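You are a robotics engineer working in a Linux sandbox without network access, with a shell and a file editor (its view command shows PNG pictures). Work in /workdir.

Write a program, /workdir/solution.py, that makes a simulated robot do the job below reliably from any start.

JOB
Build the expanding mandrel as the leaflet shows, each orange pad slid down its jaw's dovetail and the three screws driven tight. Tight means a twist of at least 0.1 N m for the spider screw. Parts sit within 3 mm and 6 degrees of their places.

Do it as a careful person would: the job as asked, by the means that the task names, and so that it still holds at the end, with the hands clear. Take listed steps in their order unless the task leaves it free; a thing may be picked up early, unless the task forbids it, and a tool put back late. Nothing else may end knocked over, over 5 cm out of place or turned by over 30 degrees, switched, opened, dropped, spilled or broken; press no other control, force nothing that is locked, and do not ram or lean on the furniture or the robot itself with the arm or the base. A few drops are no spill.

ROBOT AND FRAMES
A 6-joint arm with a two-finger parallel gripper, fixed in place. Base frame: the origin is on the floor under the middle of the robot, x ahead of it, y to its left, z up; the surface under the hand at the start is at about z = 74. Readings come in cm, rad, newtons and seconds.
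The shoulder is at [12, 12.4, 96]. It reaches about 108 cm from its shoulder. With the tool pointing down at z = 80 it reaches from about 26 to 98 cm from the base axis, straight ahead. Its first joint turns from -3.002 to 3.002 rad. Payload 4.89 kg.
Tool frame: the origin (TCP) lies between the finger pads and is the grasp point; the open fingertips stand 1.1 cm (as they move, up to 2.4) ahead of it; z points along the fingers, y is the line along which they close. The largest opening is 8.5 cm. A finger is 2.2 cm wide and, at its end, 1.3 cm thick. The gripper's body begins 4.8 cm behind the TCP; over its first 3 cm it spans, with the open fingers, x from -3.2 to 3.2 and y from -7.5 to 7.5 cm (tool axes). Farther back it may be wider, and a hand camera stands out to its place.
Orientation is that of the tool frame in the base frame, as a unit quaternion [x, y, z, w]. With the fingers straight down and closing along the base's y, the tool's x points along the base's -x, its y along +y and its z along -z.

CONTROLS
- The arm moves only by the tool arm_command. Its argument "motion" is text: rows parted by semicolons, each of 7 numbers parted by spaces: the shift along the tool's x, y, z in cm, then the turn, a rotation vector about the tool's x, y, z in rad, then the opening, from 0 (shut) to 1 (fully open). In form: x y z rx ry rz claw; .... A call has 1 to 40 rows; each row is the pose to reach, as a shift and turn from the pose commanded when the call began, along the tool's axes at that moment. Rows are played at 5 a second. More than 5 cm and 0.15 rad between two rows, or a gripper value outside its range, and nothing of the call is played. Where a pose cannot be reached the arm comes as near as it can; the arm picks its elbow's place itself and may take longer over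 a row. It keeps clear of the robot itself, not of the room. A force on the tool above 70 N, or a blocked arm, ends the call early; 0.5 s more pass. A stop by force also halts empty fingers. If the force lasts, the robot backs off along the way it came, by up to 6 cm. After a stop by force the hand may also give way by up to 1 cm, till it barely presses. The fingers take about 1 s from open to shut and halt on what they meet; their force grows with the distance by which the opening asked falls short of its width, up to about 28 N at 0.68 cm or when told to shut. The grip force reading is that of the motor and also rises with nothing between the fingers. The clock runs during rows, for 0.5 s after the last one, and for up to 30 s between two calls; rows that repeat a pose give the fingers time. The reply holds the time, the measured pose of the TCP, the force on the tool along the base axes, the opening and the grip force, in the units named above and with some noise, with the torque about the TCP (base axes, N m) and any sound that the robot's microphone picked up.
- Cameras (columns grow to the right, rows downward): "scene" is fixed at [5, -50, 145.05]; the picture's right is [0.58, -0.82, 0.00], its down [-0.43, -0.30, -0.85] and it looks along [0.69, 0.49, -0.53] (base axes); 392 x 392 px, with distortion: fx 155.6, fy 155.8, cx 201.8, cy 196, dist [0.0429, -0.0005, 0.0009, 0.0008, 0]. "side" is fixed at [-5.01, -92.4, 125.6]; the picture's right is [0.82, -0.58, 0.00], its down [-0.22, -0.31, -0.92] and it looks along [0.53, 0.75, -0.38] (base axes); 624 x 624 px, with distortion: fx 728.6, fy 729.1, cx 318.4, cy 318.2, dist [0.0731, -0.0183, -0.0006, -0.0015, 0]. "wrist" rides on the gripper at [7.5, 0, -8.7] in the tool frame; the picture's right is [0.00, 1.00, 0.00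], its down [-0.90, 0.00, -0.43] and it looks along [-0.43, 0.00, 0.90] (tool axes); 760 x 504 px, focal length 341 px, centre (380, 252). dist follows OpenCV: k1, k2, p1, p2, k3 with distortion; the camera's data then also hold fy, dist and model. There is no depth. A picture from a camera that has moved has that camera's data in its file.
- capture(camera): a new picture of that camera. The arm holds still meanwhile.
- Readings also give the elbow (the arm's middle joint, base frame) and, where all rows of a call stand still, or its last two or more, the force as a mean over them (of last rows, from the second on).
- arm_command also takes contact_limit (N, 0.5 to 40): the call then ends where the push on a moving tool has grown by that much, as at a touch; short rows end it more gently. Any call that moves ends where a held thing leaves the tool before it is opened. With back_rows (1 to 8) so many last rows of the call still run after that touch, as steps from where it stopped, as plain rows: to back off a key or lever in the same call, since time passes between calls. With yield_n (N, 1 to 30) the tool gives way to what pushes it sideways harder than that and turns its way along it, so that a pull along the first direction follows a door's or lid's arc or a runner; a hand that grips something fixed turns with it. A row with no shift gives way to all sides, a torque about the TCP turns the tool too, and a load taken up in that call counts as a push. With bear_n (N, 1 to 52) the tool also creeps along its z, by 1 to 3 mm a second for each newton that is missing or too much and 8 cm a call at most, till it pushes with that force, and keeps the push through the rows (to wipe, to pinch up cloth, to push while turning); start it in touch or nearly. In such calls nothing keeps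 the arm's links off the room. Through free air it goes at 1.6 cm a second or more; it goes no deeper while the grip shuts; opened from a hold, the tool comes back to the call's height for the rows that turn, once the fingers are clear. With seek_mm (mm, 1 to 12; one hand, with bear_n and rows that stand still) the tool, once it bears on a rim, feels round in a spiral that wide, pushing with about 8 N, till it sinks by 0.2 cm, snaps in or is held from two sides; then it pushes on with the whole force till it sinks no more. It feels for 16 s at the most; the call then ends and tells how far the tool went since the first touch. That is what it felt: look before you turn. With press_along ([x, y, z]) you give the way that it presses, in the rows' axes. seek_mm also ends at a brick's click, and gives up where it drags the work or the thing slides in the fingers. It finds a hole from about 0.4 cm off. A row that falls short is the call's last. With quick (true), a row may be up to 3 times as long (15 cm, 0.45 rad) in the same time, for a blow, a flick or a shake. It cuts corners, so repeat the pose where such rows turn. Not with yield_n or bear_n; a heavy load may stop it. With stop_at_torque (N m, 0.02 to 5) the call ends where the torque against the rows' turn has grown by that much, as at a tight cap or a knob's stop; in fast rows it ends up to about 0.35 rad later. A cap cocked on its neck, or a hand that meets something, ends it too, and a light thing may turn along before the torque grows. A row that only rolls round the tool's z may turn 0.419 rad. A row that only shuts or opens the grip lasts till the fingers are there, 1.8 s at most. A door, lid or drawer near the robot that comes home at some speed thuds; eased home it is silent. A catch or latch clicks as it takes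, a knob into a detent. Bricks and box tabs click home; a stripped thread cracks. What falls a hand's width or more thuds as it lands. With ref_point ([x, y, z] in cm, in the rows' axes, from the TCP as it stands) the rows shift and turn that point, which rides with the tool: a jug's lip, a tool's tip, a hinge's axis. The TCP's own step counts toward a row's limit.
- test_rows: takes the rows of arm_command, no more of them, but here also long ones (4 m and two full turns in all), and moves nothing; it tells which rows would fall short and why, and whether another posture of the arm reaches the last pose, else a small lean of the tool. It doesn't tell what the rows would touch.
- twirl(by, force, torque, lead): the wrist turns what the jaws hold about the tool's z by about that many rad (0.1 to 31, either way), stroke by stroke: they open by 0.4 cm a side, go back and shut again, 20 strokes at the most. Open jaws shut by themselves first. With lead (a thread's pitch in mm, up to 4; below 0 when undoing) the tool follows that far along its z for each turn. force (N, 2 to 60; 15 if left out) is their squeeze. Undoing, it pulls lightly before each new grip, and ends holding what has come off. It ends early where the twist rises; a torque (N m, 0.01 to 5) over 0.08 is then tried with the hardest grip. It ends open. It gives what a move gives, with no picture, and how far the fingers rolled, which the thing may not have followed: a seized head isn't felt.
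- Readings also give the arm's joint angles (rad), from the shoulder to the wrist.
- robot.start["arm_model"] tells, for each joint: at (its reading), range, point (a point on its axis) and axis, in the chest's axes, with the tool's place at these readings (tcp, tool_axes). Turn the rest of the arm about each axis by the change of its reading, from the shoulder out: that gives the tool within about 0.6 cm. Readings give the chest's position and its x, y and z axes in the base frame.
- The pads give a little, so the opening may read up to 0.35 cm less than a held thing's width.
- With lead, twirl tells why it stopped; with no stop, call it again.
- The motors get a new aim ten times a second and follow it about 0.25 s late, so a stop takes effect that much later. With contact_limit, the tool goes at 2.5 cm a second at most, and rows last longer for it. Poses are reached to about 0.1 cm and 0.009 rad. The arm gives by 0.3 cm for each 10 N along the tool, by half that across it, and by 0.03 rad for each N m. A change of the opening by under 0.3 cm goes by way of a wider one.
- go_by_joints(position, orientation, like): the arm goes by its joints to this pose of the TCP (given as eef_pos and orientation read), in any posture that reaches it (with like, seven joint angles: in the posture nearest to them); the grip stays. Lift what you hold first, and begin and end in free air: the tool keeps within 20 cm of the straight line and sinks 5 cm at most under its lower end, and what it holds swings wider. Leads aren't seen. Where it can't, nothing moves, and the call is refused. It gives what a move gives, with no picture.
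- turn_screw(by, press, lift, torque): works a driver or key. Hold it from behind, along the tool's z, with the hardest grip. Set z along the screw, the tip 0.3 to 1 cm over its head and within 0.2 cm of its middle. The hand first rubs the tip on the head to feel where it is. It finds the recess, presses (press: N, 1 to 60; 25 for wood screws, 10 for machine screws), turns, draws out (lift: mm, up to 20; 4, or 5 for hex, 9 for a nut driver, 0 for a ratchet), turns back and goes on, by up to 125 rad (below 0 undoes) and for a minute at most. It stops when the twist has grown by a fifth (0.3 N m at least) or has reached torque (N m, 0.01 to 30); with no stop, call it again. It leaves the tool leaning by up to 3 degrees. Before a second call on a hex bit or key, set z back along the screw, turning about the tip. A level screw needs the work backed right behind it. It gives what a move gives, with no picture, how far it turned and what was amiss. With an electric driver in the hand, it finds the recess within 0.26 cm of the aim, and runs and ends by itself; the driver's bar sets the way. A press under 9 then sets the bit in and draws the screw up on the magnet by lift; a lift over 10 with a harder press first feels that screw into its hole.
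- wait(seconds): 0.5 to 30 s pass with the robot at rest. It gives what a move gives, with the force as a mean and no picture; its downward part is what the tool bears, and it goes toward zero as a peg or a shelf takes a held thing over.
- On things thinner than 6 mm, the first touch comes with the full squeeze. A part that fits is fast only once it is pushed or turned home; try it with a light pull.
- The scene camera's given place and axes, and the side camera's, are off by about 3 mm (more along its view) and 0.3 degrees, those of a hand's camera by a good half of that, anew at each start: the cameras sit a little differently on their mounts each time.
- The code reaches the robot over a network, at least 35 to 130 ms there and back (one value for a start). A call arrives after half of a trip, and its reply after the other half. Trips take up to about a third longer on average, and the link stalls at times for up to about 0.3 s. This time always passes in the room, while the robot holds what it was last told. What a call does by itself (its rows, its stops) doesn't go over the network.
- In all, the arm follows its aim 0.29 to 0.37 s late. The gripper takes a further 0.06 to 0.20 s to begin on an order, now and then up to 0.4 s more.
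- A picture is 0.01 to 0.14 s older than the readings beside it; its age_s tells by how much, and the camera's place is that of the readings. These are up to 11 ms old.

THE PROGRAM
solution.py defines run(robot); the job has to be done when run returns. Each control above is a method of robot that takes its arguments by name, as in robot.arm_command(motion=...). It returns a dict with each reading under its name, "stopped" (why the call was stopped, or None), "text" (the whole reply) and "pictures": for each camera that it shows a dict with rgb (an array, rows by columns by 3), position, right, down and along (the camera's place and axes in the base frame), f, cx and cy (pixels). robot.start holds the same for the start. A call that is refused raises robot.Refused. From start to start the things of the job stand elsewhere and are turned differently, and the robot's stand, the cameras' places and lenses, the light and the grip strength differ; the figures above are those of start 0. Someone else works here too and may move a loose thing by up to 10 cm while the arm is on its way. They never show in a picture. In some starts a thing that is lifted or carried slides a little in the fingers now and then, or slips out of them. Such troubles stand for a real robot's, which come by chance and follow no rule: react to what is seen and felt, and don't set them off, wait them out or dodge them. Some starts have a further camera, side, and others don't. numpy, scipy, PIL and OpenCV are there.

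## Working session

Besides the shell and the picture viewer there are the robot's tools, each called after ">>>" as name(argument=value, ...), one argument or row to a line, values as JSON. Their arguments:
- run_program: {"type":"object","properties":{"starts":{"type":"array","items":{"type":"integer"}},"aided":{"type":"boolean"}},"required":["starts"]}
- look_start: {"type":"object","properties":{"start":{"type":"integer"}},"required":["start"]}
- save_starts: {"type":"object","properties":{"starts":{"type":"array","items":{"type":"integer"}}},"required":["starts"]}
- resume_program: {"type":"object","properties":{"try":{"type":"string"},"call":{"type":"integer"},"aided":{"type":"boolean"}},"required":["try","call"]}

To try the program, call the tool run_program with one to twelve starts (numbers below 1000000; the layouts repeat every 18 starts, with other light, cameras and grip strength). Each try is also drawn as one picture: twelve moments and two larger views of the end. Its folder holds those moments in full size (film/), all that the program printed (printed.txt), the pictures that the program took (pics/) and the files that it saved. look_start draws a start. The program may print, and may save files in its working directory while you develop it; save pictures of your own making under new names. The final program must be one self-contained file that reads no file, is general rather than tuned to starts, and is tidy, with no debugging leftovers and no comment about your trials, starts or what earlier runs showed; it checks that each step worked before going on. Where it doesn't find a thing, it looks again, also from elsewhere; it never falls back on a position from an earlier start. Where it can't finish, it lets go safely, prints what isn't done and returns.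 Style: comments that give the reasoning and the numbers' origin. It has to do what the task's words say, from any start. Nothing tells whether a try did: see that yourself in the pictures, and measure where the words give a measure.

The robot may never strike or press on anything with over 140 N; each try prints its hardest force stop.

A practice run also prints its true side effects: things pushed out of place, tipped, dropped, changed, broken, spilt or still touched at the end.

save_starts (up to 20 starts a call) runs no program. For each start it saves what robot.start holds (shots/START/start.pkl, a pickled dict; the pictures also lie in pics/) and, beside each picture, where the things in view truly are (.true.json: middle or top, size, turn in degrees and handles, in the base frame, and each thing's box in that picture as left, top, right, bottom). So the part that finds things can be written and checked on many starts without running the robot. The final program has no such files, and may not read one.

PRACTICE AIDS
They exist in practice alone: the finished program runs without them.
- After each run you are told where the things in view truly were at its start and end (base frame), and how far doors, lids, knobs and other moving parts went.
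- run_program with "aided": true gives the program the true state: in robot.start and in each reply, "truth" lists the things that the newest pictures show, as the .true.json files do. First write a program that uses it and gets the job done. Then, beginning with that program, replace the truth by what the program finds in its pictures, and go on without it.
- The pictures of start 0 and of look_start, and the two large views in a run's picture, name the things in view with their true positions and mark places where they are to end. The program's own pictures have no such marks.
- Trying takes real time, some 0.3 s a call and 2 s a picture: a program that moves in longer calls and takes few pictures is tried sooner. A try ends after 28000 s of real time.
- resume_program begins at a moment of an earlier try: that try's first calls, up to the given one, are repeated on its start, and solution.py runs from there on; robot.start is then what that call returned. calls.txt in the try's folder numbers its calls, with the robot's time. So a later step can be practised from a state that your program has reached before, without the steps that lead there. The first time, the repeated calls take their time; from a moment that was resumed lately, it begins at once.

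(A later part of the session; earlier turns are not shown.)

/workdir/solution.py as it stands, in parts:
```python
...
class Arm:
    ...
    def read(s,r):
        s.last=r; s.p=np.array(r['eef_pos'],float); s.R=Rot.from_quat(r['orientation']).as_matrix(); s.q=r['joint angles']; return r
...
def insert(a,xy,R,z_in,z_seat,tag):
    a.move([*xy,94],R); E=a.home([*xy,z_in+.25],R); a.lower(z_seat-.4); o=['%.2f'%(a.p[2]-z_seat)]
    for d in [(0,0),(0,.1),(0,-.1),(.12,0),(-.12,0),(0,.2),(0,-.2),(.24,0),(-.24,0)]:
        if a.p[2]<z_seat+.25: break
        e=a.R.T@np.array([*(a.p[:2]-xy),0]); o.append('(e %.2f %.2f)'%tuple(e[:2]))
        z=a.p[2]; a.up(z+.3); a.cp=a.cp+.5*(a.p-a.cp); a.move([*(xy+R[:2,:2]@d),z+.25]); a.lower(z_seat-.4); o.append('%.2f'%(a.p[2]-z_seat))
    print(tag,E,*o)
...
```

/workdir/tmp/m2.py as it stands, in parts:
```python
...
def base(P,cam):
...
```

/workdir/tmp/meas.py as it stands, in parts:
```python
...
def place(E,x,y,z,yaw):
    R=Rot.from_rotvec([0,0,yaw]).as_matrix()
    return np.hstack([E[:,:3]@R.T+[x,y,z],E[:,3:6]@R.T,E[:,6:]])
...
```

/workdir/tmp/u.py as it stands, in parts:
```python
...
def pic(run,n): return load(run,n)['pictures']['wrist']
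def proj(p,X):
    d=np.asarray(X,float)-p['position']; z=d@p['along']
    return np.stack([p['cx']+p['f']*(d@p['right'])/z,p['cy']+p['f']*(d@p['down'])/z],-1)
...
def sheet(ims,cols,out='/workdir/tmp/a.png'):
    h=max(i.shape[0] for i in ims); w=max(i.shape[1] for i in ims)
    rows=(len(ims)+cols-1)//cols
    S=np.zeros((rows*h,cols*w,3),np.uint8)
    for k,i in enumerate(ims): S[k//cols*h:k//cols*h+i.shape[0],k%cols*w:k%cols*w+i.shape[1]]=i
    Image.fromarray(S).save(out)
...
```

View /workdir/tmp/a.png

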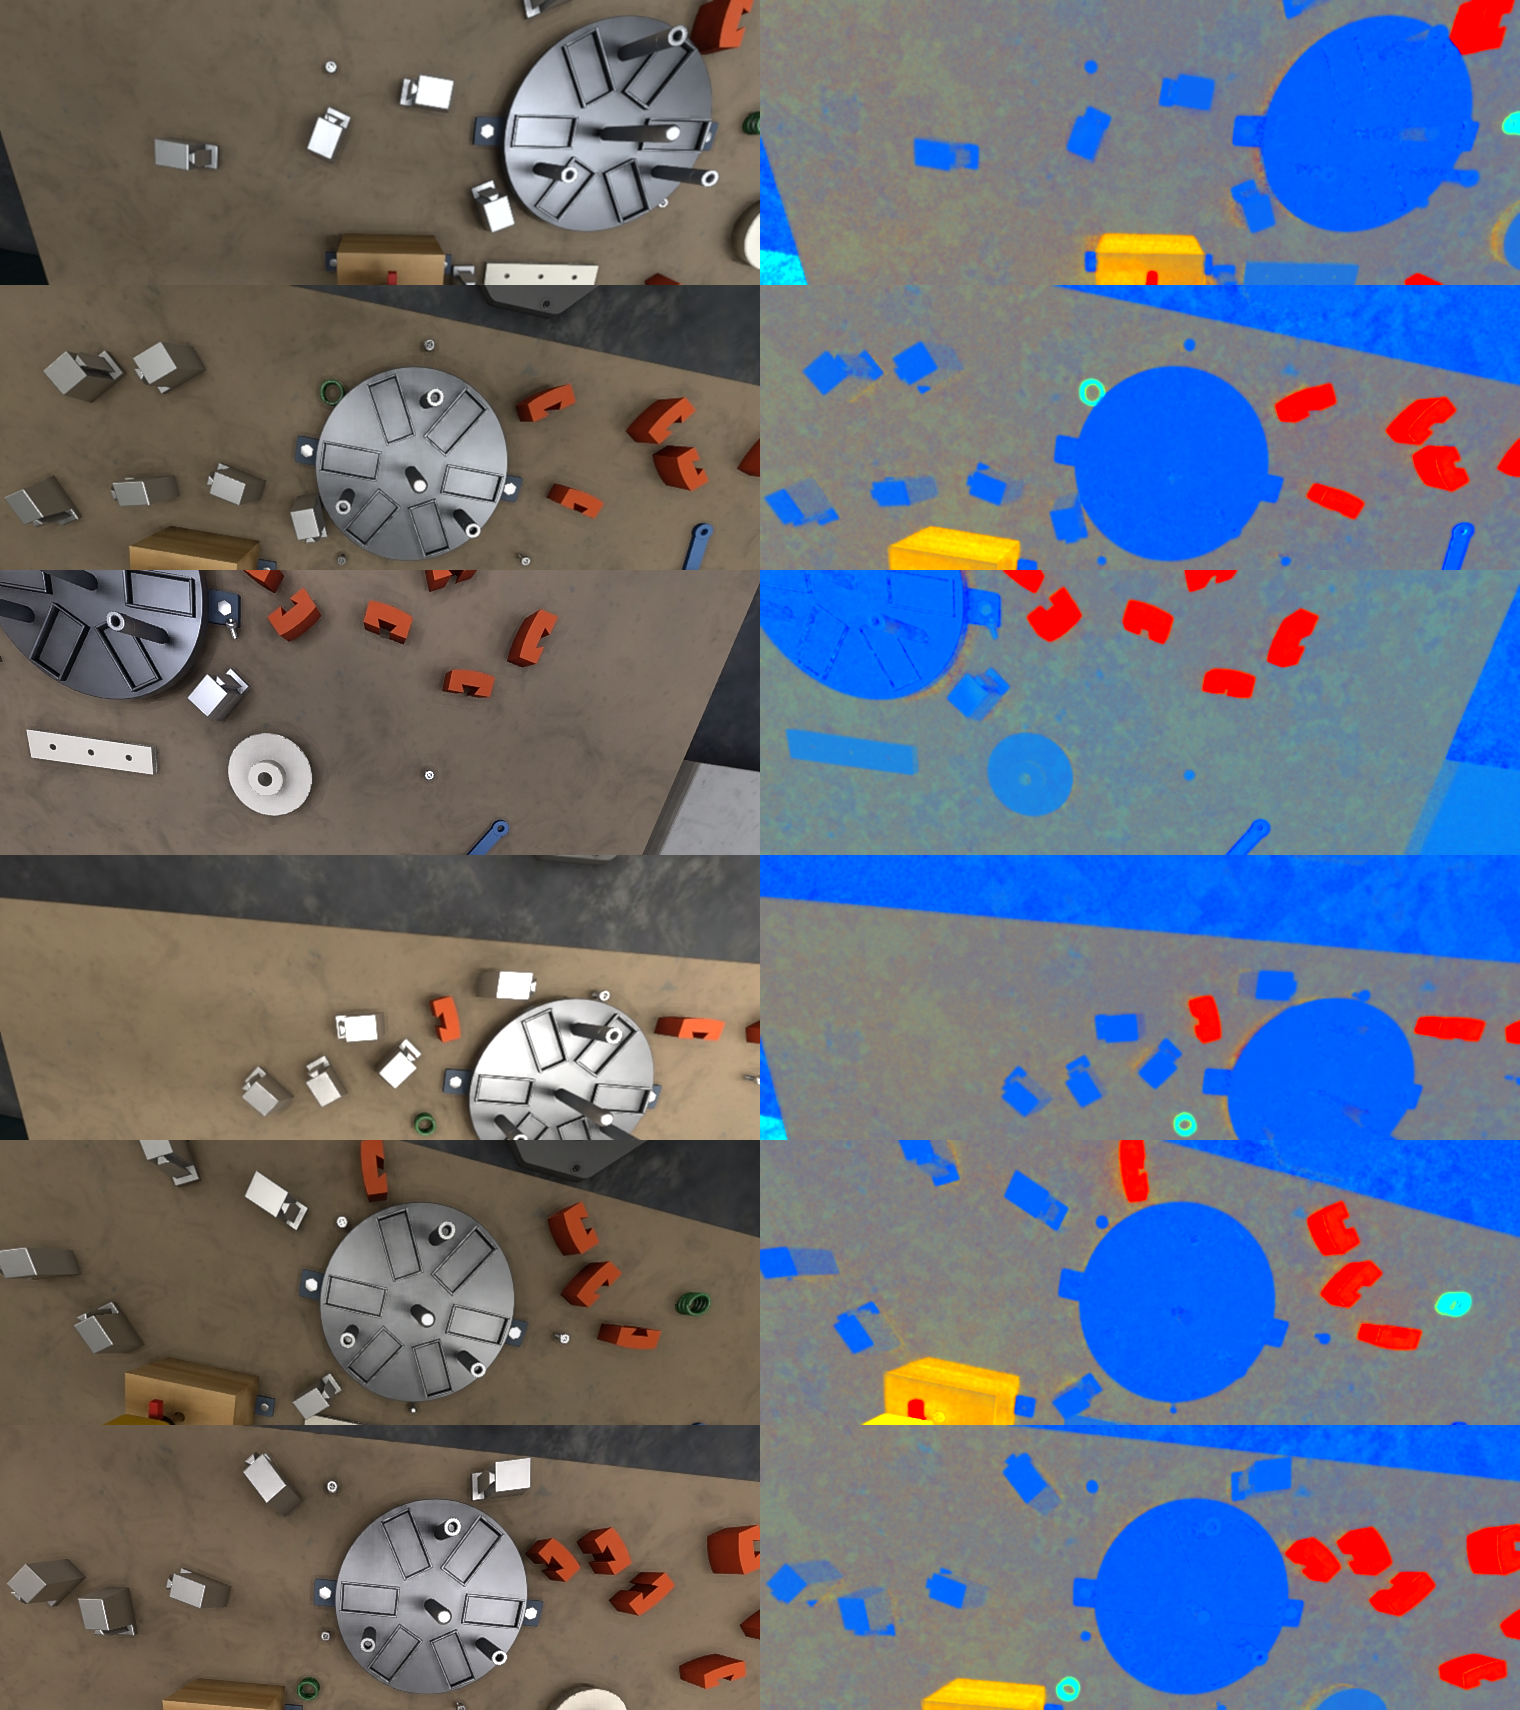

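```bash
mkdir -p /workdir/src && cd /workdir/src
cat > 00_head.py <<'EOF'
"""Build the expanding mandrel: spring, six jaws, six pads, cone, spider, three screws.

The wrist camera finds every thing by matching a solid model of it to the picture. The same
solids serve to plan grasps and paths that keep clear of the neighbours. Each part is looked at
again just before it is gripped, is lowered into its place by feel, and is checked in a picture.

Lengths are in cm, angles in rad, forces in N. A pose is a 4 x 4 matrix in the robot's base frame.
"""
from collections import namedtuple
from itertools import product

import cv2
import numpy as np
from scipy.spatial import ConvexHull
from scipy.spatial.transform import Rotation

TABLE = 74.0  # height of the work surface, as the task gives it
EX, EY, UP = np.eye(3)


class Failure(Exception):
    """A step that can't be finished."""


# ---------------------------------------------------------------------------------------------
# Poses
# ---------------------------------------------------------------------------------------------

def unit(v):
    return v / (np.linalg.norm(v, axis=-1, keepdims=True) + 1e-12)


def wrap(angle):
    return (angle + np.pi) % (2 * np.pi) - np.pi


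def turn(vector):
    """The matrix of a rotation vector."""
    return cv2.Rodrigues(np.asarray(vector, float))[0]


def turn_vector(matrix):
    return Rotation.from_matrix(matrix).as_rotvec()


def pose(position=(0, 0, 0), axes=np.eye(3)):
    matrix = np.eye(4)
    matrix[:3, :3], matrix[:3, 3] = axes, position
    return matrix


def level(x, y, z, yaw=0.0):
    """The pose at a point that is turned about the vertical alone."""
    return pose((x, y, z), turn(yaw * UP))


def shifted(frame, shift):
    return pose(frame[:3, 3] + shift, frame[:3, :3])


def inverse(frame):
    return pose(-frame[:3, :3].T @ frame[:3, 3], frame[:3, :3].T)


def apply(frame, points):
    return np.asarray(points, float) @ frame[:3, :3].T + frame[:3, 3]


def distance(a, b):
    """The level distance between the origins of two poses."""
    return np.linalg.norm(a[:2, 3] - b[:2, 3])


def tool_axes(yaw, pitch=0.0):
    """Fingers down with the camera toward `yaw`; `pitch` swings them away from the camera."""
    return turn(yaw * UP) @ np.diag([1.0, -1.0, -1.0]) @ turn(-pitch * EY)


def tool_yaw(frame):
    return np.arctan2(frame[0, 1], -frame[1, 1])


EOF
cat > 10_shapes.py <<'EOF'
# ---------------------------------------------------------------------------------------------
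# Solid models. The sizes were measured on the parts, by close pictures and by touch.
# ---------------------------------------------------------------------------------------------

def box(x0, x1, y0, y1, z0, z1):
    return np.array(list(product((x0, x1), (y0, y1), (z0, z1))), float)


def prism(outline, z0, z1):
    return np.array([(x, y, z) for x, y in outline for z in (z0, z1)], float)


def circle(radius, z, x=0.0, y=0.0, sides=20):
    angles = 2 * np.pi * np.arange(sides) / sides
    radius *= 1 + (np.pi / sides) ** 2 / 3  # so that the polygon has that radius on average
    return np.column_stack([x + radius * np.cos(angles), y + radius * np.sin(angles),
                            np.full(sides, z)])


def cylinder(radius, z0, z1, x=0.0, y=0.0, sides=20):
    return np.vstack([circle(radius, z, x, y, sides) for z in (z0, z1)])


def around(points, count, start=0.0):
    """Copies of the points, evenly spaced round the z axis."""
    return [points @ turn((start + 2 * np.pi * k / count) * UP).T for k in range(count)]


def line_samples(a, b, spacing):
    """Rows of point and direction along a line."""
    count = max(1, round(np.linalg.norm(b - a) / spacing))
    share = (np.arange(count)[:, None] + 0.5) / count
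    return np.hstack([a + share * (b - a), np.tile(unit(b - a), (count, 1))])


class Shape:
    """A union of convex solids, each given by its corners, with its origin under its middle.

    marks:  closed lines on its faces that show in a picture, such as the rims of holes.
    vague:  solids that take up room but whose edges are no good for measuring.
    colour: its colour class (see View); if `shiny`, only faces that look up show it.
    spin:   the turn about its z after which it looks the same, 0 for a round thing.
    downs:  for each way in which it can lie, the rough direction that then points down.
    """

    def __init__(self, solids, marks=(), vague=(), colour='grey', shiny=False,
                 spin=2 * np.pi, downs=(-UP,)):
        self.colour, self.shiny, self.spin = colour, shiny, spin
        self.solids = list(solids) + list(vague)
        self.corners = np.vstack(self.solids)
        self.middle = (self.corners.min(0) + self.corners.max(0)) / 2
        self.radius = np.linalg.norm(self.corners - self.middle, axis=1).max()
        spacing = np.clip(self.radius / 12, 0.1, 0.4)
        planes, faces, edges = [], [], []
        for index, corners in enumerate(self.solids):
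            hull = ConvexHull(corners)
            first = np.unique(hull.equations.round(4) + 0.0, axis=0, return_index=True)[1]
            planes.append(hull.equations[first])
            faces.append(self._face_numbers(index, planes[-1]))
            if index < len(solids):
                edges += self._edge_samples(hull, spacing)
        self.planes, self.faces = np.vstack(planes), np.concatenate(faces)
        self.faces = np.unique(self.faces, return_inverse=True)[1]
        self.starts = np.cumsum([0] + [len(p) for p in planes])
        self.owner = np.repeat(np.arange(len(planes)), np.diff(self.starts))
        plain = sum(len(e) for e in edges)
        edges += [line_samples(a, b, spacing) for m in marks for a, b in zip(m, np.roll(m, 1, 0))]
        self.edges = np.vstack(edges)
        self.is_mark = np.arange(len(self.edges)) >= plain
        self.rests = [self._rest(unit(np.array(down, float))) for down in downs]

    @staticmethod
    def _face_numbers(index, planes):
        """One number for planes that coincide, and one for all facets of a rounded wall."""
        alike = (planes[:, :3] @ planes[:, :3].T > np.cos(0.35)).sum(1) > 1
        return [-1 - index if rounded else abs(hash(tuple(plane.round(3))))
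                for plane, rounded in zip(planes, alike)]

    @staticmethod
    def _edge_samples(hull, spacing):
        samples = []
        for i, neighbours in enumerate(hull.neighbors):
            for k, j in enumerate(neighbours):
                if i < j and hull.equations[i, :3] @ hull.equations[j, :3] < 1 - 1e-6:
                    a, b = hull.points[np.delete(hull.simplices[i], k)]
                    samples.append(line_samples(a, b, spacing))
        return samples

    def _rest(self, down):
        """The pose in which it lies on z = 0 with the nearest flat of its hull down."""
        flats = ConvexHull(self.corners).equations
        flat = flats[np.argmax(flats[:, :3] @ down)]
        axis = np.cross(flat[:3], -UP)
        axis = unit(axis) if np.linalg.norm(axis) > 1e-6 else EY
        axes = turn(axis * np.arccos(np.clip(-flat[2], -1, 1)))
        middle = axes @ self.middle if flat[2] > -0.99 else np.zeros(3)
        return pose((-middle[0], -middle[1], -flat[3]), axes)

    def cast(self, origin, rays):
        """For rays from one point: how many ray lengths to the surface, and which plane it is."""
        rate = (self.planes[:, :3] @ rays.T).astype(np.float32)
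        rate[abs(rate) < 1e-9] = 1e-9
        reach = -(self.planes[:, :3] @ origin + self.planes[:, 3]).astype(np.float32)[:, None] / rate
        entry, leave = np.where(rate < 0, reach, -np.inf), np.where(rate > 0, reach, np.inf)
        depth, plane = np.full(len(rays), np.inf), np.full(len(rays), -1)
        for a, b in zip(self.starts, self.starts[1:]):
            near = entry[a:b].max(0)
            hit = (near < leave[a:b].min(0)) & (near < depth) & (near > 0)
            depth[hit], plane[hit] = near[hit], a + entry[a:b, hit].argmax(0)
        return depth, plane

    def clearance(self, points):
        """A lower bound on each point's distance from the shape; negative inside it."""
        heights = self.planes[:, :3] @ points.T + self.planes[:, 3:]
        return np.maximum.reduceat(heights, self.starts[:-1]).min(0)


# Heights over the table and radii of the mandrel's base. Its x axis points at a post.
PLATE, RIM, POST, SPINDLE = 2.6, 3.27, 8.48, 10.7
POST_RADIUS = 7.0
JAW_RADIUS = 6.43  # a jaw's middle has play from 6.29 to 6.57 in its pocket
JAW_HEIGHT, LEDGE = 4.2, 0.8
BIT_TO_TOP = 22.1  # the driver, from the tip of its bit to its top


def _pad_solids():
    arc = [(np.sqrt(100 - y * y) - 9, y) for y in np.linspace(-2.1, 2.1, 7)]
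    back = prism(arc + [(-0.3, 2.1), (-0.3, -2.1)], 0, 3.4)
    lip = prism([(-1, 0.51), (-1, 2.1), (-0.3, 2.1), (-0.3, 0.91)], 0, 3.4)
    return [back, lip, lip * (1, -1, 1)]


def _jaw_solids():
    body = np.array([(x, y, z) for x, z in ((-2.6, 0), (-1.64, 4.2), (1.36, 4.2), (1.36, 0))
                     for y in (-1.2, 1.2)])
    rail = np.array([(x, s * y, z) for s in (-1, 1) for x, y, z in (
        (1.36, 0.35, LEDGE), (2.05, 0.75, LEDGE), (1.36, 0.35, 3.5), (2.05, 0.75, 3.5),
        (1.36, 0.15, 4.1), (1.85, 0.45, 4.1))])
    return [body, box(1.36, 2.6, -1.2, 1.2, 0, LEDGE), rail]


SHAPES = {
    'base': Shape(
        [cylinder(9.97, 0, PLATE, sides=60)] + around(cylinder(0.67, PLATE, POST, POST_RADIUS), 3),
        marks=around(circle(0.38, POST, POST_RADIUS), 3) + [circle(0.46, SPINDLE)],
        vague=[cylinder(0.68, PLATE, SPINDLE, sides=10)]
        + around(box(3.4, 9.75, -1.55, 1.55, PLATE, RIM), 6, np.pi / 6)  # the pockets' rims
        + around(box(9, 13.7, -1.4, 1.4, 0, 0.55), 2, np.pi / 2),  # the lugs that bolt it down
        shiny=True),
    'strip': Shape([box(-6.5, 6.5, -1.5, 1.5, 0, 1)], spin=np.pi),
    'holder': Shape([box(-5.25, 5.25, -3.5, 3.5, 0, 6.9)], marks=[circle(0.45, 6.9)],
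                    colour='wood', spin=np.pi),
    'lugs': Shape([box(-7.9, 7.9, -1.3, 1.3, 0, 0.55)]),
    'driver': Shape(
        [prism([(s * x, t * y) for x, y in ((2.2, 1.7), (1.9, 2.05)) for s in (-1, 1)
                for t in (-1, 1)], 12.0, BIT_TO_TOP - 0.15)],
        vague=[box(-3.2, 3.2, -1.3, 1.3, 9.6, 12.0), cylinder(0.35, 0, 9.6, sides=6)],
        colour='yellow', spin=np.pi),
    'spring': Shape([cylinder(1.22, 0, 1.8)], colour='green', spin=0, downs=(-UP, EX)),
    'jaw': Shape(_jaw_solids(), shiny=True, downs=(-UP, EY, -EY, -EX, (1, 0, 0.2), UP)),
    'pad': Shape(_pad_solids(), colour='orange', downs=(-UP, -EX, EX, EY)),
    'cone': Shape([np.vstack([circle(4.05, 0, sides=36), circle(4.5, 2.24, sides=36)]),
                   cylinder(1.8, 2.24, 4.0)], marks=[circle(0.75, 4.0)], shiny=True, spin=0),
    'spider': Shape(
        [cylinder(1.7, 0, 1.8)] + around(box(1, 6.6, -0.77, 0.77, 0, 0.6), 3)
        + around(cylinder(0.95, 0, 0.6, POST_RADIUS), 3),
        marks=[circle(0.76, 1.8)], colour='blue', spin=2 * np.pi / 3),
    'screw': Shape([cylinder(0.55, 1.4, 1.8), cylinder(0.3, 0, 1.4)], spin=0,
                   downs=(-UP, (1, 0, -0.2), UP)),
}


class Thing:
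    """A shape at a pose. `rest` tells how it lies (0: upright), `sight` how well it was seen."""

    def __init__(self, kind, frame, rest=0, shape=None):
        self.kind, self.pose, self.rest = kind, frame, rest
        self.shape = shape or SHAPES[kind]
        self.sight = 0.0

    @property
    def middle(self):
        return apply(self.pose, self.shape.middle)

    def at(self, frame):
        return Thing(self.kind, frame, self.rest, self.shape)

    def cast(self, origin, rays):
        return self.shape.cast(apply(inverse(self.pose), origin), rays @ self.pose[:3, :3])

    def shows_colour(self, plane):
        """Which of these planes (-1: none) are sure to show the colour of the shape."""
        rise = self.shape.planes[:, :3] @ self.pose[2, :3]
        return (plane >= 0) & ((rise[plane] > 0.9) | (not self.shape.shiny))


EOF
cat > 20_vision.py <<'EOF'
# ---------------------------------------------------------------------------------------------
# Pictures, and models matched to them
# ---------------------------------------------------------------------------------------------

FREE_ROWS = 278  # the fingers reach up to about row 283 of the wrist picture
ON_TABLE = np.eye(6)[:, [0, 1, 5]]  # of shift and turn, what is open to a thing that lies flat


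class View:
    """A wrist picture with its camera, and its pixels sorted into colour classes."""

    def __init__(self, picture, mount_error=np.zeros(6)):
        axes = np.column_stack([picture['right'], picture['down'], picture['along']])
        self.given = pose(picture['position'], Rotation.from_matrix(axes).as_matrix())
        self.f, self.centre = picture['f'], np.array([picture['cx'], picture['cy']])
        self.rgb = cv2.GaussianBlur(picture['rgb'].astype(np.float32), (0, 0), 0.5)
        self.rows, self.columns = FREE_ROWS, self.rgb.shape[1]
        self.correct(mount_error)
        self.classes = self._sort_colours()

    def correct(self, mount_error):
        """Allow for the shift and turn by which the camera sits off its given place."""
        self.pose = self.given @ pose(mount_error[:3], turn(mount_error[3:]))
        self.position, self.axes = self.pose[:3, 3], self.pose[:3, :3]

    def _sort_colours(self):
        """Log colour ratios, taken against the table's own, don't change with light or cast."""
        logs = np.log(cv2.GaussianBlur(self.rgb, (0, 0), 0.6) + 4)
        warm = logs[..., 0] - logs[..., 2]
        green = logs[..., 1] - (logs[..., 0] + logs[..., 2]) / 2
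        tan = (warm > 0.17) & (warm < 0.7) & (abs(green) < 0.1) & (logs[..., 1] > 3.7)
        counts = np.convolve(np.histogram(warm[tan], 53, (0.17, 0.7))[0], np.ones(7), 'same')
        tan &= abs(warm - 0.175 - 0.01 * counts.argmax()) < 0.1

        def against_table(values):
            """The values less those of the table nearby; lamps tint it unevenly."""
            typical = np.median(values[tan]) if tan.any() else 0.0
            small = [cv2.GaussianBlur(cv2.resize(a.astype(np.float32), None, fx=1 / 8, fy=1 / 8,
                                                 interpolation=cv2.INTER_AREA), (0, 0), 5)
                     for a in ((values - typical) * tan, tan)]
            return values - typical - cv2.resize(small[0] / (small[1] + 0.02), values.shape[::-1])

        self.warm, green = against_table(warm), against_table(green)
        self.light = against_table(logs[..., 1])
        warm, lit = self.warm, logs.max(2) > 3.3
        return {
            'table': (abs(warm) < 0.1) & (abs(green) < 0.05) & (abs(self.light) < 0.6),
            'grey': (warm < -0.11) & (warm > -0.75) & (abs(green) < 0.13),
            'blue': (warm < -0.75) & (green < 0.15) & (self.light > -0.7),
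            'green': (green > 0.2) & (warm < 0.1) & lit,
            'orange': (warm > 0.45) & (green < -0.12) & lit,
            'wood': (warm > 0.15) & (warm < 0.9) & (green > -0.06) & (green < 0.16),
            'yellow': (warm > 0.7) & (green > 0.16) & lit,
        }

    def project(self, points):
        local = (points - self.position) @ self.axes
        return self.centre + self.f * local[..., :2] / np.maximum(local[..., 2:], 0.5)

    def rays(self, pixels):
        flat = (np.asarray(pixels, float) - self.centre) / self.f
        return np.concatenate([flat, np.ones_like(flat[..., :1])], -1) @ self.axes.T

    def on_plane(self, pixels, z):
        rays = self.rays(pixels)
        return self.position + rays * (z - self.position[2]) / np.minimum(rays[..., 2:], -0.05)

    def inside(self, pixels, margin=0):
        return ((pixels > margin) & (pixels < np.array([self.columns, self.rows]) - margin)).all(-1)

    def scale(self, point):
        """Pixels to the cm at that point."""
        return self.f / max((point - self.position) @ self.axes[:, 2], 1.0)

    @staticmethod
    def sample(image, pixels, method=cv2.INTER_LINEAR):
        grid = (pixels - 0.5).astype(np.float32).reshape(len(pixels), -1, 2)
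        values = cv2.remap(np.asarray(image, np.float32), grid, None, method)
        return values.reshape(pixels.shape[:-1] + image.shape[2:])

    def cover(self, things, margin=0.0):
        """The pixels that the things cover, with a margin in cm."""
        mask = np.zeros(self.rgb.shape[:2], np.uint8)
        for thing in things:
            width = max(1, round(2 * margin * self.scale(thing.middle)))
            for corners in thing.shape.solids:
                pixels = np.clip(self.project(apply(thing.pose, corners)) - 0.5, -8000, 8000)
                outline = cv2.convexHull(np.round(pixels).astype(np.int32))
                cv2.fillConvexPoly(mask, outline, 1)
                cv2.polylines(mask, [outline], True, 1, min(width, 60))
        return mask > 0


def seen_edges(view, thing, others=()):
    """Points and directions on those edges of the thing that this view shows plainly."""
    shape = thing.shape
    points, along = apply(thing.pose, shape.edges[:, :3]), shape.edges[:, 3:] @ thing.pose[:3, :3].T
    keep = view.inside(view.project(points), 3)
    for blocker in (thing, *others):
        keep[keep] = blocker.cast(view.position, points[keep] - view.position)[0] > 0.996
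    points, along, is_mark = points[keep], along[keep], shape.is_mark[keep]
    pixels = view.project(points)
    tangent = view.project(points + 0.01 * along) - pixels
    normal = unit(tangent[:, ::-1] * (-1, 1))
    # An edge is plain if it bounds the coloured area, or parts two faces that are both 3 px wide.
    probes = pixels + np.array([-3, -0.4, 0.4, 3])[:, None, None] * normal
    plane = thing.cast(view.position, view.rays(probes.reshape(-1, 2)))[1].reshape(4, -1)
    face, coloured = np.where(plane < 0, -1, shape.faces[plane]), thing.shows_colour(plane)
    wide = (face[0] == face[1]) & (face[2] == face[3]) & (face[1] != face[2])
    bounds = (coloured[0] == coloured[1]) & (coloured[2] == coloured[3]) & (coloured[1] != coloured[2])
    keep = (wide | bounds | is_mark) & (np.linalg.norm(tangent, axis=1) > 0.003 * view.scale(thing.middle))
    return points[keep], normal[keep], (bounds | is_mark)[keep]


def match_edges(view, points, normal, reach):
    """How many px along its normal the picture's edge lies from each point, and how strong."""
    offsets = np.arange(-reach - 0.5, reach + 0.51, 0.25)
    side = normal[:, ::-1] * (-1, 1)
    pixels = (view.project(points)[:, None, None] + offsets[:, None, None] * normal[:, None, None]
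              + np.array([-1, 0, 1])[:, None] * side[:, None, None])
    profile = view.sample(view.rgb, pixels, cv2.INTER_CUBIC).mean(2)
    slope, offsets = np.linalg.norm(profile[:, 4:] - profile[:, :-4], axis=2), offsets[2:-2]
    before, here, after = slope[:, :-2], slope[:, 1:-1], slope[:, 2:]
    peaks = here * (here >= before) * (here > after) * np.exp(-(offsets[1:-1] / reach) ** 2)
    best = np.arange(len(points)), peaks.argmax(1)
    before, here, after = before[best], here[best], after[best]
    between = np.clip((before - after) / np.minimum(2 * (before + after - 2 * here), -1e-6), -1, 1)
    # Grain makes steps of up to 4 grey levels a pixel; from 20 on an edge counts in full.
    strength = np.clip((here - 4) / 16, 0, 1) * (peaks[best] > 0)
    return offsets[1:-1][best[1]] + 0.25 * between, strength


def edge_equations(view, thing, reach, others):
    """Misses in px, their weights, and their rates with a motion of the thing or the camera."""
    points, normal, sure = seen_edges(view, thing, others)
    if not len(points):
        return np.zeros(0), np.zeros(0), np.zeros((0, 6)), np.zeros((0, 6)), np.zeros(0)
    miss, strength = match_edges(view, points, normal, reach)
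    local = (points - view.position) @ view.axes
    rate = np.column_stack([normal, -(normal * local[:, :2]).sum(1) / local[:, 2]])
    rate *= view.f / local[:, 2:]
    world = rate @ view.axes.T
    worth = np.where(sure, 1.0, 0.35)
    return (miss, strength * worth, np.hstack([world, np.cross(points - thing.middle, world)]),
            -np.hstack([rate, np.cross(local, rate)]), worth)


def robust_solve(rates, miss, weight, reach, stiffness, offset=0.0):
    """Least squares that discount outliers; `stiffness` holds `offset` + result near zero."""
    step = np.zeros(rates.shape[1])
    for k in range(8):
        spread = max(0.35, reach / (1 + k))
        trust = weight / (1 + ((miss - rates @ step) / spread) ** 2)
        step = np.linalg.solve(rates.T @ (rates * trust[:, None]) + np.diag(stiffness),
                               rates.T @ (trust * miss) - stiffness * offset)
    return step


def moved(thing, motion):
    """The thing's pose after a shift and a turn about its middle."""
    return pose(thing.middle + motion[:3], turn(motion[3:])) @ shifted(thing.pose, -thing.middle)


def fit(view, thing, reach, others=(), freedom=ON_TABLE):
    """Move the thing, by about `reach` cm at most, onto the edges that the picture shows.

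    Returns the share of its edges that are then borne out.
    """
    wide = max(2.0, reach * view.scale(thing.middle))
    for px in (wide, max(2.0, wide * 0.6), max(1.5, wide * 0.3), 1.5):
        miss, weight, rates, _, worth = edge_equations(view, thing, px, others)
        if len(miss) < 8:
            return 0.0
        step = robust_solve(rates @ freedom, miss, weight, px, np.full(freedom.shape[1], 20.0))
        thing.pose = moved(thing, freedom @ step)
    return (weight * (abs(miss - rates @ freedom @ step) < 1)).sum() / worth.sum()


def calibrate(views, base, others):
    """The camera's mounting error, with the base's pose, from views of it from several sides."""
    error = np.zeros(6)
    # The mount is good to about 2 mm and 0.2 degrees; an edge to about 1 px.
    stiffness = np.r_[np.ones(3), np.full(3, 1 / 0.2 ** 2), np.full(3, 1 / 0.0035 ** 2)]
    for px in (7, 5, 3, 2, 1.5, 1.5):
        miss, weight, rates, camera, _ = map(np.concatenate, zip(
            *[edge_equations(view, base, px, others) for view in views]))
        step = robust_solve(np.hstack([rates @ ON_TABLE, camera]), miss, weight, px, stiffness,
                            np.r_[np.zeros(3), error])
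        base.pose, error = moved(base, ON_TABLE @ step[:3]), error + step[3:]
        for view in views:
            view.correct(error)
    return error


def plane_grid(middle, half, count):
    """A square of points on the level through `middle`; rows run along y, columns along x."""
    steps = np.linspace(-half, half, count)
    return middle + steps[None, :, None] * EX + steps[:, None, None] * EY


def footprint(view, thing, grid):
    """Where on the grid the thing appears at all, and where it is sure to show its colour."""
    plane = thing.cast(view.position, grid.reshape(-1, 3) - view.position)[1].reshape(grid.shape[:2])
    return plane >= 0, thing.shows_colour(plane), plane


def agreement(view, thing, evidence):
    """Shares of the thing's coloured area: what bears it out, what speaks against it, and
    how much of that colour lies in a band round it. `evidence` is +1, -1 or 0 for unknown."""
    grid = plane_grid(thing.middle, thing.shape.radius * 1.3 + 0.3, 44)
    whole, sure, _ = footprint(view, thing, grid)
    seen = view.sample(evidence, view.project(grid), cv2.INTER_NEAREST)
    inner, outer = (cv2.dilate(whole.astype(np.uint8), np.ones((n, n))) > 0 for n in (3, 7))
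    area = max(sure.sum(), 1)
    return (seen[sure] > 0).sum() / area, (seen[sure] < 0).sum() / area, \
        (seen[outer & ~inner] > 0).sum() / max((outer & ~inner).sum(), 1)


def unevenness(view, thing, grid, known):
    """How much the picture's colour varies within each face of the thing, and round it."""
    plane = footprint(view, thing, grid)[2]
    face = np.where(plane < 0, 0, thing.shape.faces[plane] + 1)[known]
    pixels = view.project(grid)
    total = 0.0
    for image, weight in ((view.light, 1.0), (view.warm, 3.0)):
        values = view.sample(image, pixels)[known]
        means = np.bincount(face, values) / np.maximum(np.bincount(face), 1)
        total += weight * abs(values - means[face]).mean()
    return total


def search(view, kind, near, span, evidence, others=()):
    """The pose on the table, within `span` of a point, in which that kind best explains the view.

    Every way of lying and every turn is slid over the colour evidence; the best few are fitted
    to the edges, and the one whose faces then part the picture most cleanly is returned.
    """
    shape = SHAPES[kind]
    cell, size = shape.radius / 13, 16
    spread = int(np.ceil(span / cell))
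    candidates = []
    for rest, lying in enumerate(shape.rests):
        height = TABLE + apply(lying, shape.middle)[2]
        middle = np.array([*near[:2], height])
        grid = plane_grid(middle, size * cell, 2 * size + 1)
        area = view.project(plane_grid(middle, (size + spread) * cell, 2 * (size + spread) + 1))
        seen = view.sample(evidence, area)
        period = shape.spin if abs(lying[2, 2]) > 0.99 else 2 * np.pi
        for yaw in np.arange(0, max(period, 0.1), np.pi / 18):
            thing = Thing(kind, level(0, 0, TABLE, yaw) @ lying, rest)
            thing.pose = shifted(thing.pose, middle - thing.middle)
            whole, sure, _ = footprint(view, thing, grid)
            band = (cv2.dilate(whole.astype(np.uint8), np.ones((5, 5))) > 0) & ~whole
            gain = np.float32(sure + 0.6 * (whole & ~sure) - 0.5 * band)
            score = (cv2.matchTemplate(np.maximum(seen, 0), gain, cv2.TM_CCORR)
                     + cv2.matchTemplate(np.minimum(seen, 0), np.float32(sure), cv2.TM_CCORR))
            _, best, _, (i, j) = cv2.minMaxLoc(score)
            thing.pose = shifted(thing.pose, np.array([i - spread, j - spread, 0]) * cell)
            candidates.append((best, thing))
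    candidates.sort(key=lambda c: -c[0])
    top, distinct = candidates[0][0], []
    for score, thing in candidates:
        if score > 0.7 * top and len(distinct) < 10 and not any(
                t.rest == thing.rest and np.trace(t.pose[:3, :3].T @ thing.pose[:3, :3]) > 2.7
                for t in distinct):
            distinct.append(thing)
    if not distinct:
        return None, 0.0
    grid = plane_grid(distinct[0].middle, shape.radius * 1.2, 64)
    known = view.sample(abs(evidence), view.project(grid), cv2.INTER_NEAREST) > 0
    if known.sum() < 200:
        return None, 0.0
    support = np.array([fit(view, thing, 2 * cell, others) for thing in distinct])
    uneven = np.array([unevenness(view, thing, grid, known) for thing in distinct])
    # Parts are laid out upright, so another way of lying has to do clearly better.
    merit = support - 2 * np.log(uneven) - [0.15 * (thing.rest > 0) for thing in distinct]
    return distinct[merit.argmax()], support[merit.argmax()]


EOF
cat > ../tmp/t1.py <<'EOF'
import sys,time,glob; sys.path.insert(0,'/workdir/tmp')
from u import L,sheet,pic
import pickle
src=''.join(open(f).read() for f in sorted(glob.glob('/workdir/src/[0-5]*.py'))); t0=time.time(); exec(compile(src,'sol','exec'))
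np.set_printoptions(suppress=True,precision=3,linewidth=200)
H0=np.array([-.048,.157,.33,.0035,-.001,.0015])
def draw(v,things,X=None,half=None,size=400,others=()):
    if X is None: s=1; o=np.zeros(2); im=np.ascontiguousarray(v.rgb.clip(0,255).astype('u1'))
    else:
        u=v.project(np.array(X,float)); half*=v.scale(np.array(X,float)); s=size/(2*half); o=u-half
        im=cv2.warpAffine(v.rgb,np.array([[s,0,(.5-o[0])*s-.5],[0,s,(.5-o[1])*s-.5]]),(size,size),flags=cv2.INTER_CUBIC).clip(0,255).astype('u1')
    for t in things:
        P,n,sure=seen_edges(v,t,others)
        for q,k in zip((v.project(P)-o)*s-.5,sure): cv2.circle(im,(int(q[0]*16),int(q[1]*16)),18 if s>1 else 9,(0,255,0) if k else (255,0,255),-1,cv2.LINE_AA,4)
    return im
def yawof(t): return np.degrees(np.arctan2(t.pose[1,0],t.pose[0,0]))
EOF
cd ../tmp && cat > t2.py <<'EOF'
exec(open('t1.py').read()); print('load',time.time()-t0,{k:(len(s.planes),len(s.edges)) for k,s in SHAPES.items()})
ims=[]
for kind,names,c in [('jaw',['jaw0','jaw1','jaw3','jaw5','jawo0','jawo1'],(50.9,-51.8)),('pad',['pad0','pado0'],(39.7,26.3)),('spider',['spider0'],(53,25)),('cone',['cone0'],(68.8,1.8)),('spring',['spring0'],(46.7,-1.3)),('screw',['screw0','screwo'],(41.1,1.1)),('base',['base0','baseo0'],(48,-15)),('holder',['drivero0'],(63,-36))]:
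    for n in names:
        v=View(pic('004',n),H0); ev=np.where(v.classes[SHAPES[kind].colour],1,-1).astype('f4'); ev[FREE_ROWS:]=0
        t0=time.time(); t,s=search(v,kind,np.array([*c,74])+[.7,-.5,0],2,ev)
        if t is None: print(n,None); continue
        print(n,t.rest,t.pose[:3,3],'%.1f %.2f'%(yawof(t),s),np.array(agreement(v,t,ev)),'%.2fs'%(time.time()-t0)); ims.append(draw(v,[t],t.middle,t.shape.radius*1.2,380))
sheet(ims,4)
EOF
python t2.py
```

```text
load 1.2138926982879639 {'base': (188, 1820), 'strip': (6, 168), 'holder': (6, 264), 'lugs': (6, 188), 'driver': (24, 276), 'spring': (22, 400), 'jaw': (23, 278), 'pad': (23, 396), 'cone': (60, 560), 'spider': (106, 548), 'screw': (44, 480)}
jaw0 0 [ 50.826 -51.889  74.   ] -58.3 0.65 [0.588 0.    0.   ] 0.79s
jaw1 0 [ 50.816 -51.905  74.   ] -58.2 0.77 [0.986 0.014 0.   ] 0.75s
jaw3 0 [ 50.868 -51.885  74.   ] -58.0 0.77 [1. 0. 0.] 0.85s
jaw5 0 [ 50.902 -51.855  74.   ] -58.4 0.72 [0.978 0.022 0.   ] 0.81s
jawo0 5 [ 50.392 -51.304  78.2  ] -63.7 0.32 [0.486 0.038 0.   ] 0.75s
jawo1 0 [ 50.854 -51.941  74.   ] -57.5 0.61 [0.111 0.004 0.   ] 0.89s
pad0 0 [39.626 26.274 74.   ] 117.7 0.92 [0.507 0.169 0.   ] 0.54s
pado0 0 [39.671 26.234 74.   ] 118.0 1.00 [0.694 0.03  0.   ] 0.67s
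spider0 0 [52.562 25.444 74.   ] 76.3 0.94 [0.691 0.252 0.   ] 0.12s
cone0 0 [68.697  1.768 74.   ] -0.4 0.94 [0.98 0.02 0.  ] 0.06s
spring0 0 [46.627 -1.393 74.   ] 4.0 0.93 [0.551 0.449 0.   ] 0.08s
screw0 2 [41.116  0.991 75.8  ] 179.2 0.78 [0.986 0.014 0.   ] 0.11s
screwo 0 [41.04   1.012 74.   ] -7.7 0.41 [0.755 0.245 0.   ] 0.12s
base0 0 [ 48.791 -15.459  74.   ] 179.9 0.88 [0.919 0.017 0.005] 1.36s
baseo0 0 [ 48.812 -15.487  74.   ] -180.0 0.90 [0.9   0.004 0.087] 1.32s
drivero0 0 [ 63.834 -36.434  74.   ] 90.0 0.76 [0.93  0.07  0.012] 0.16s
```

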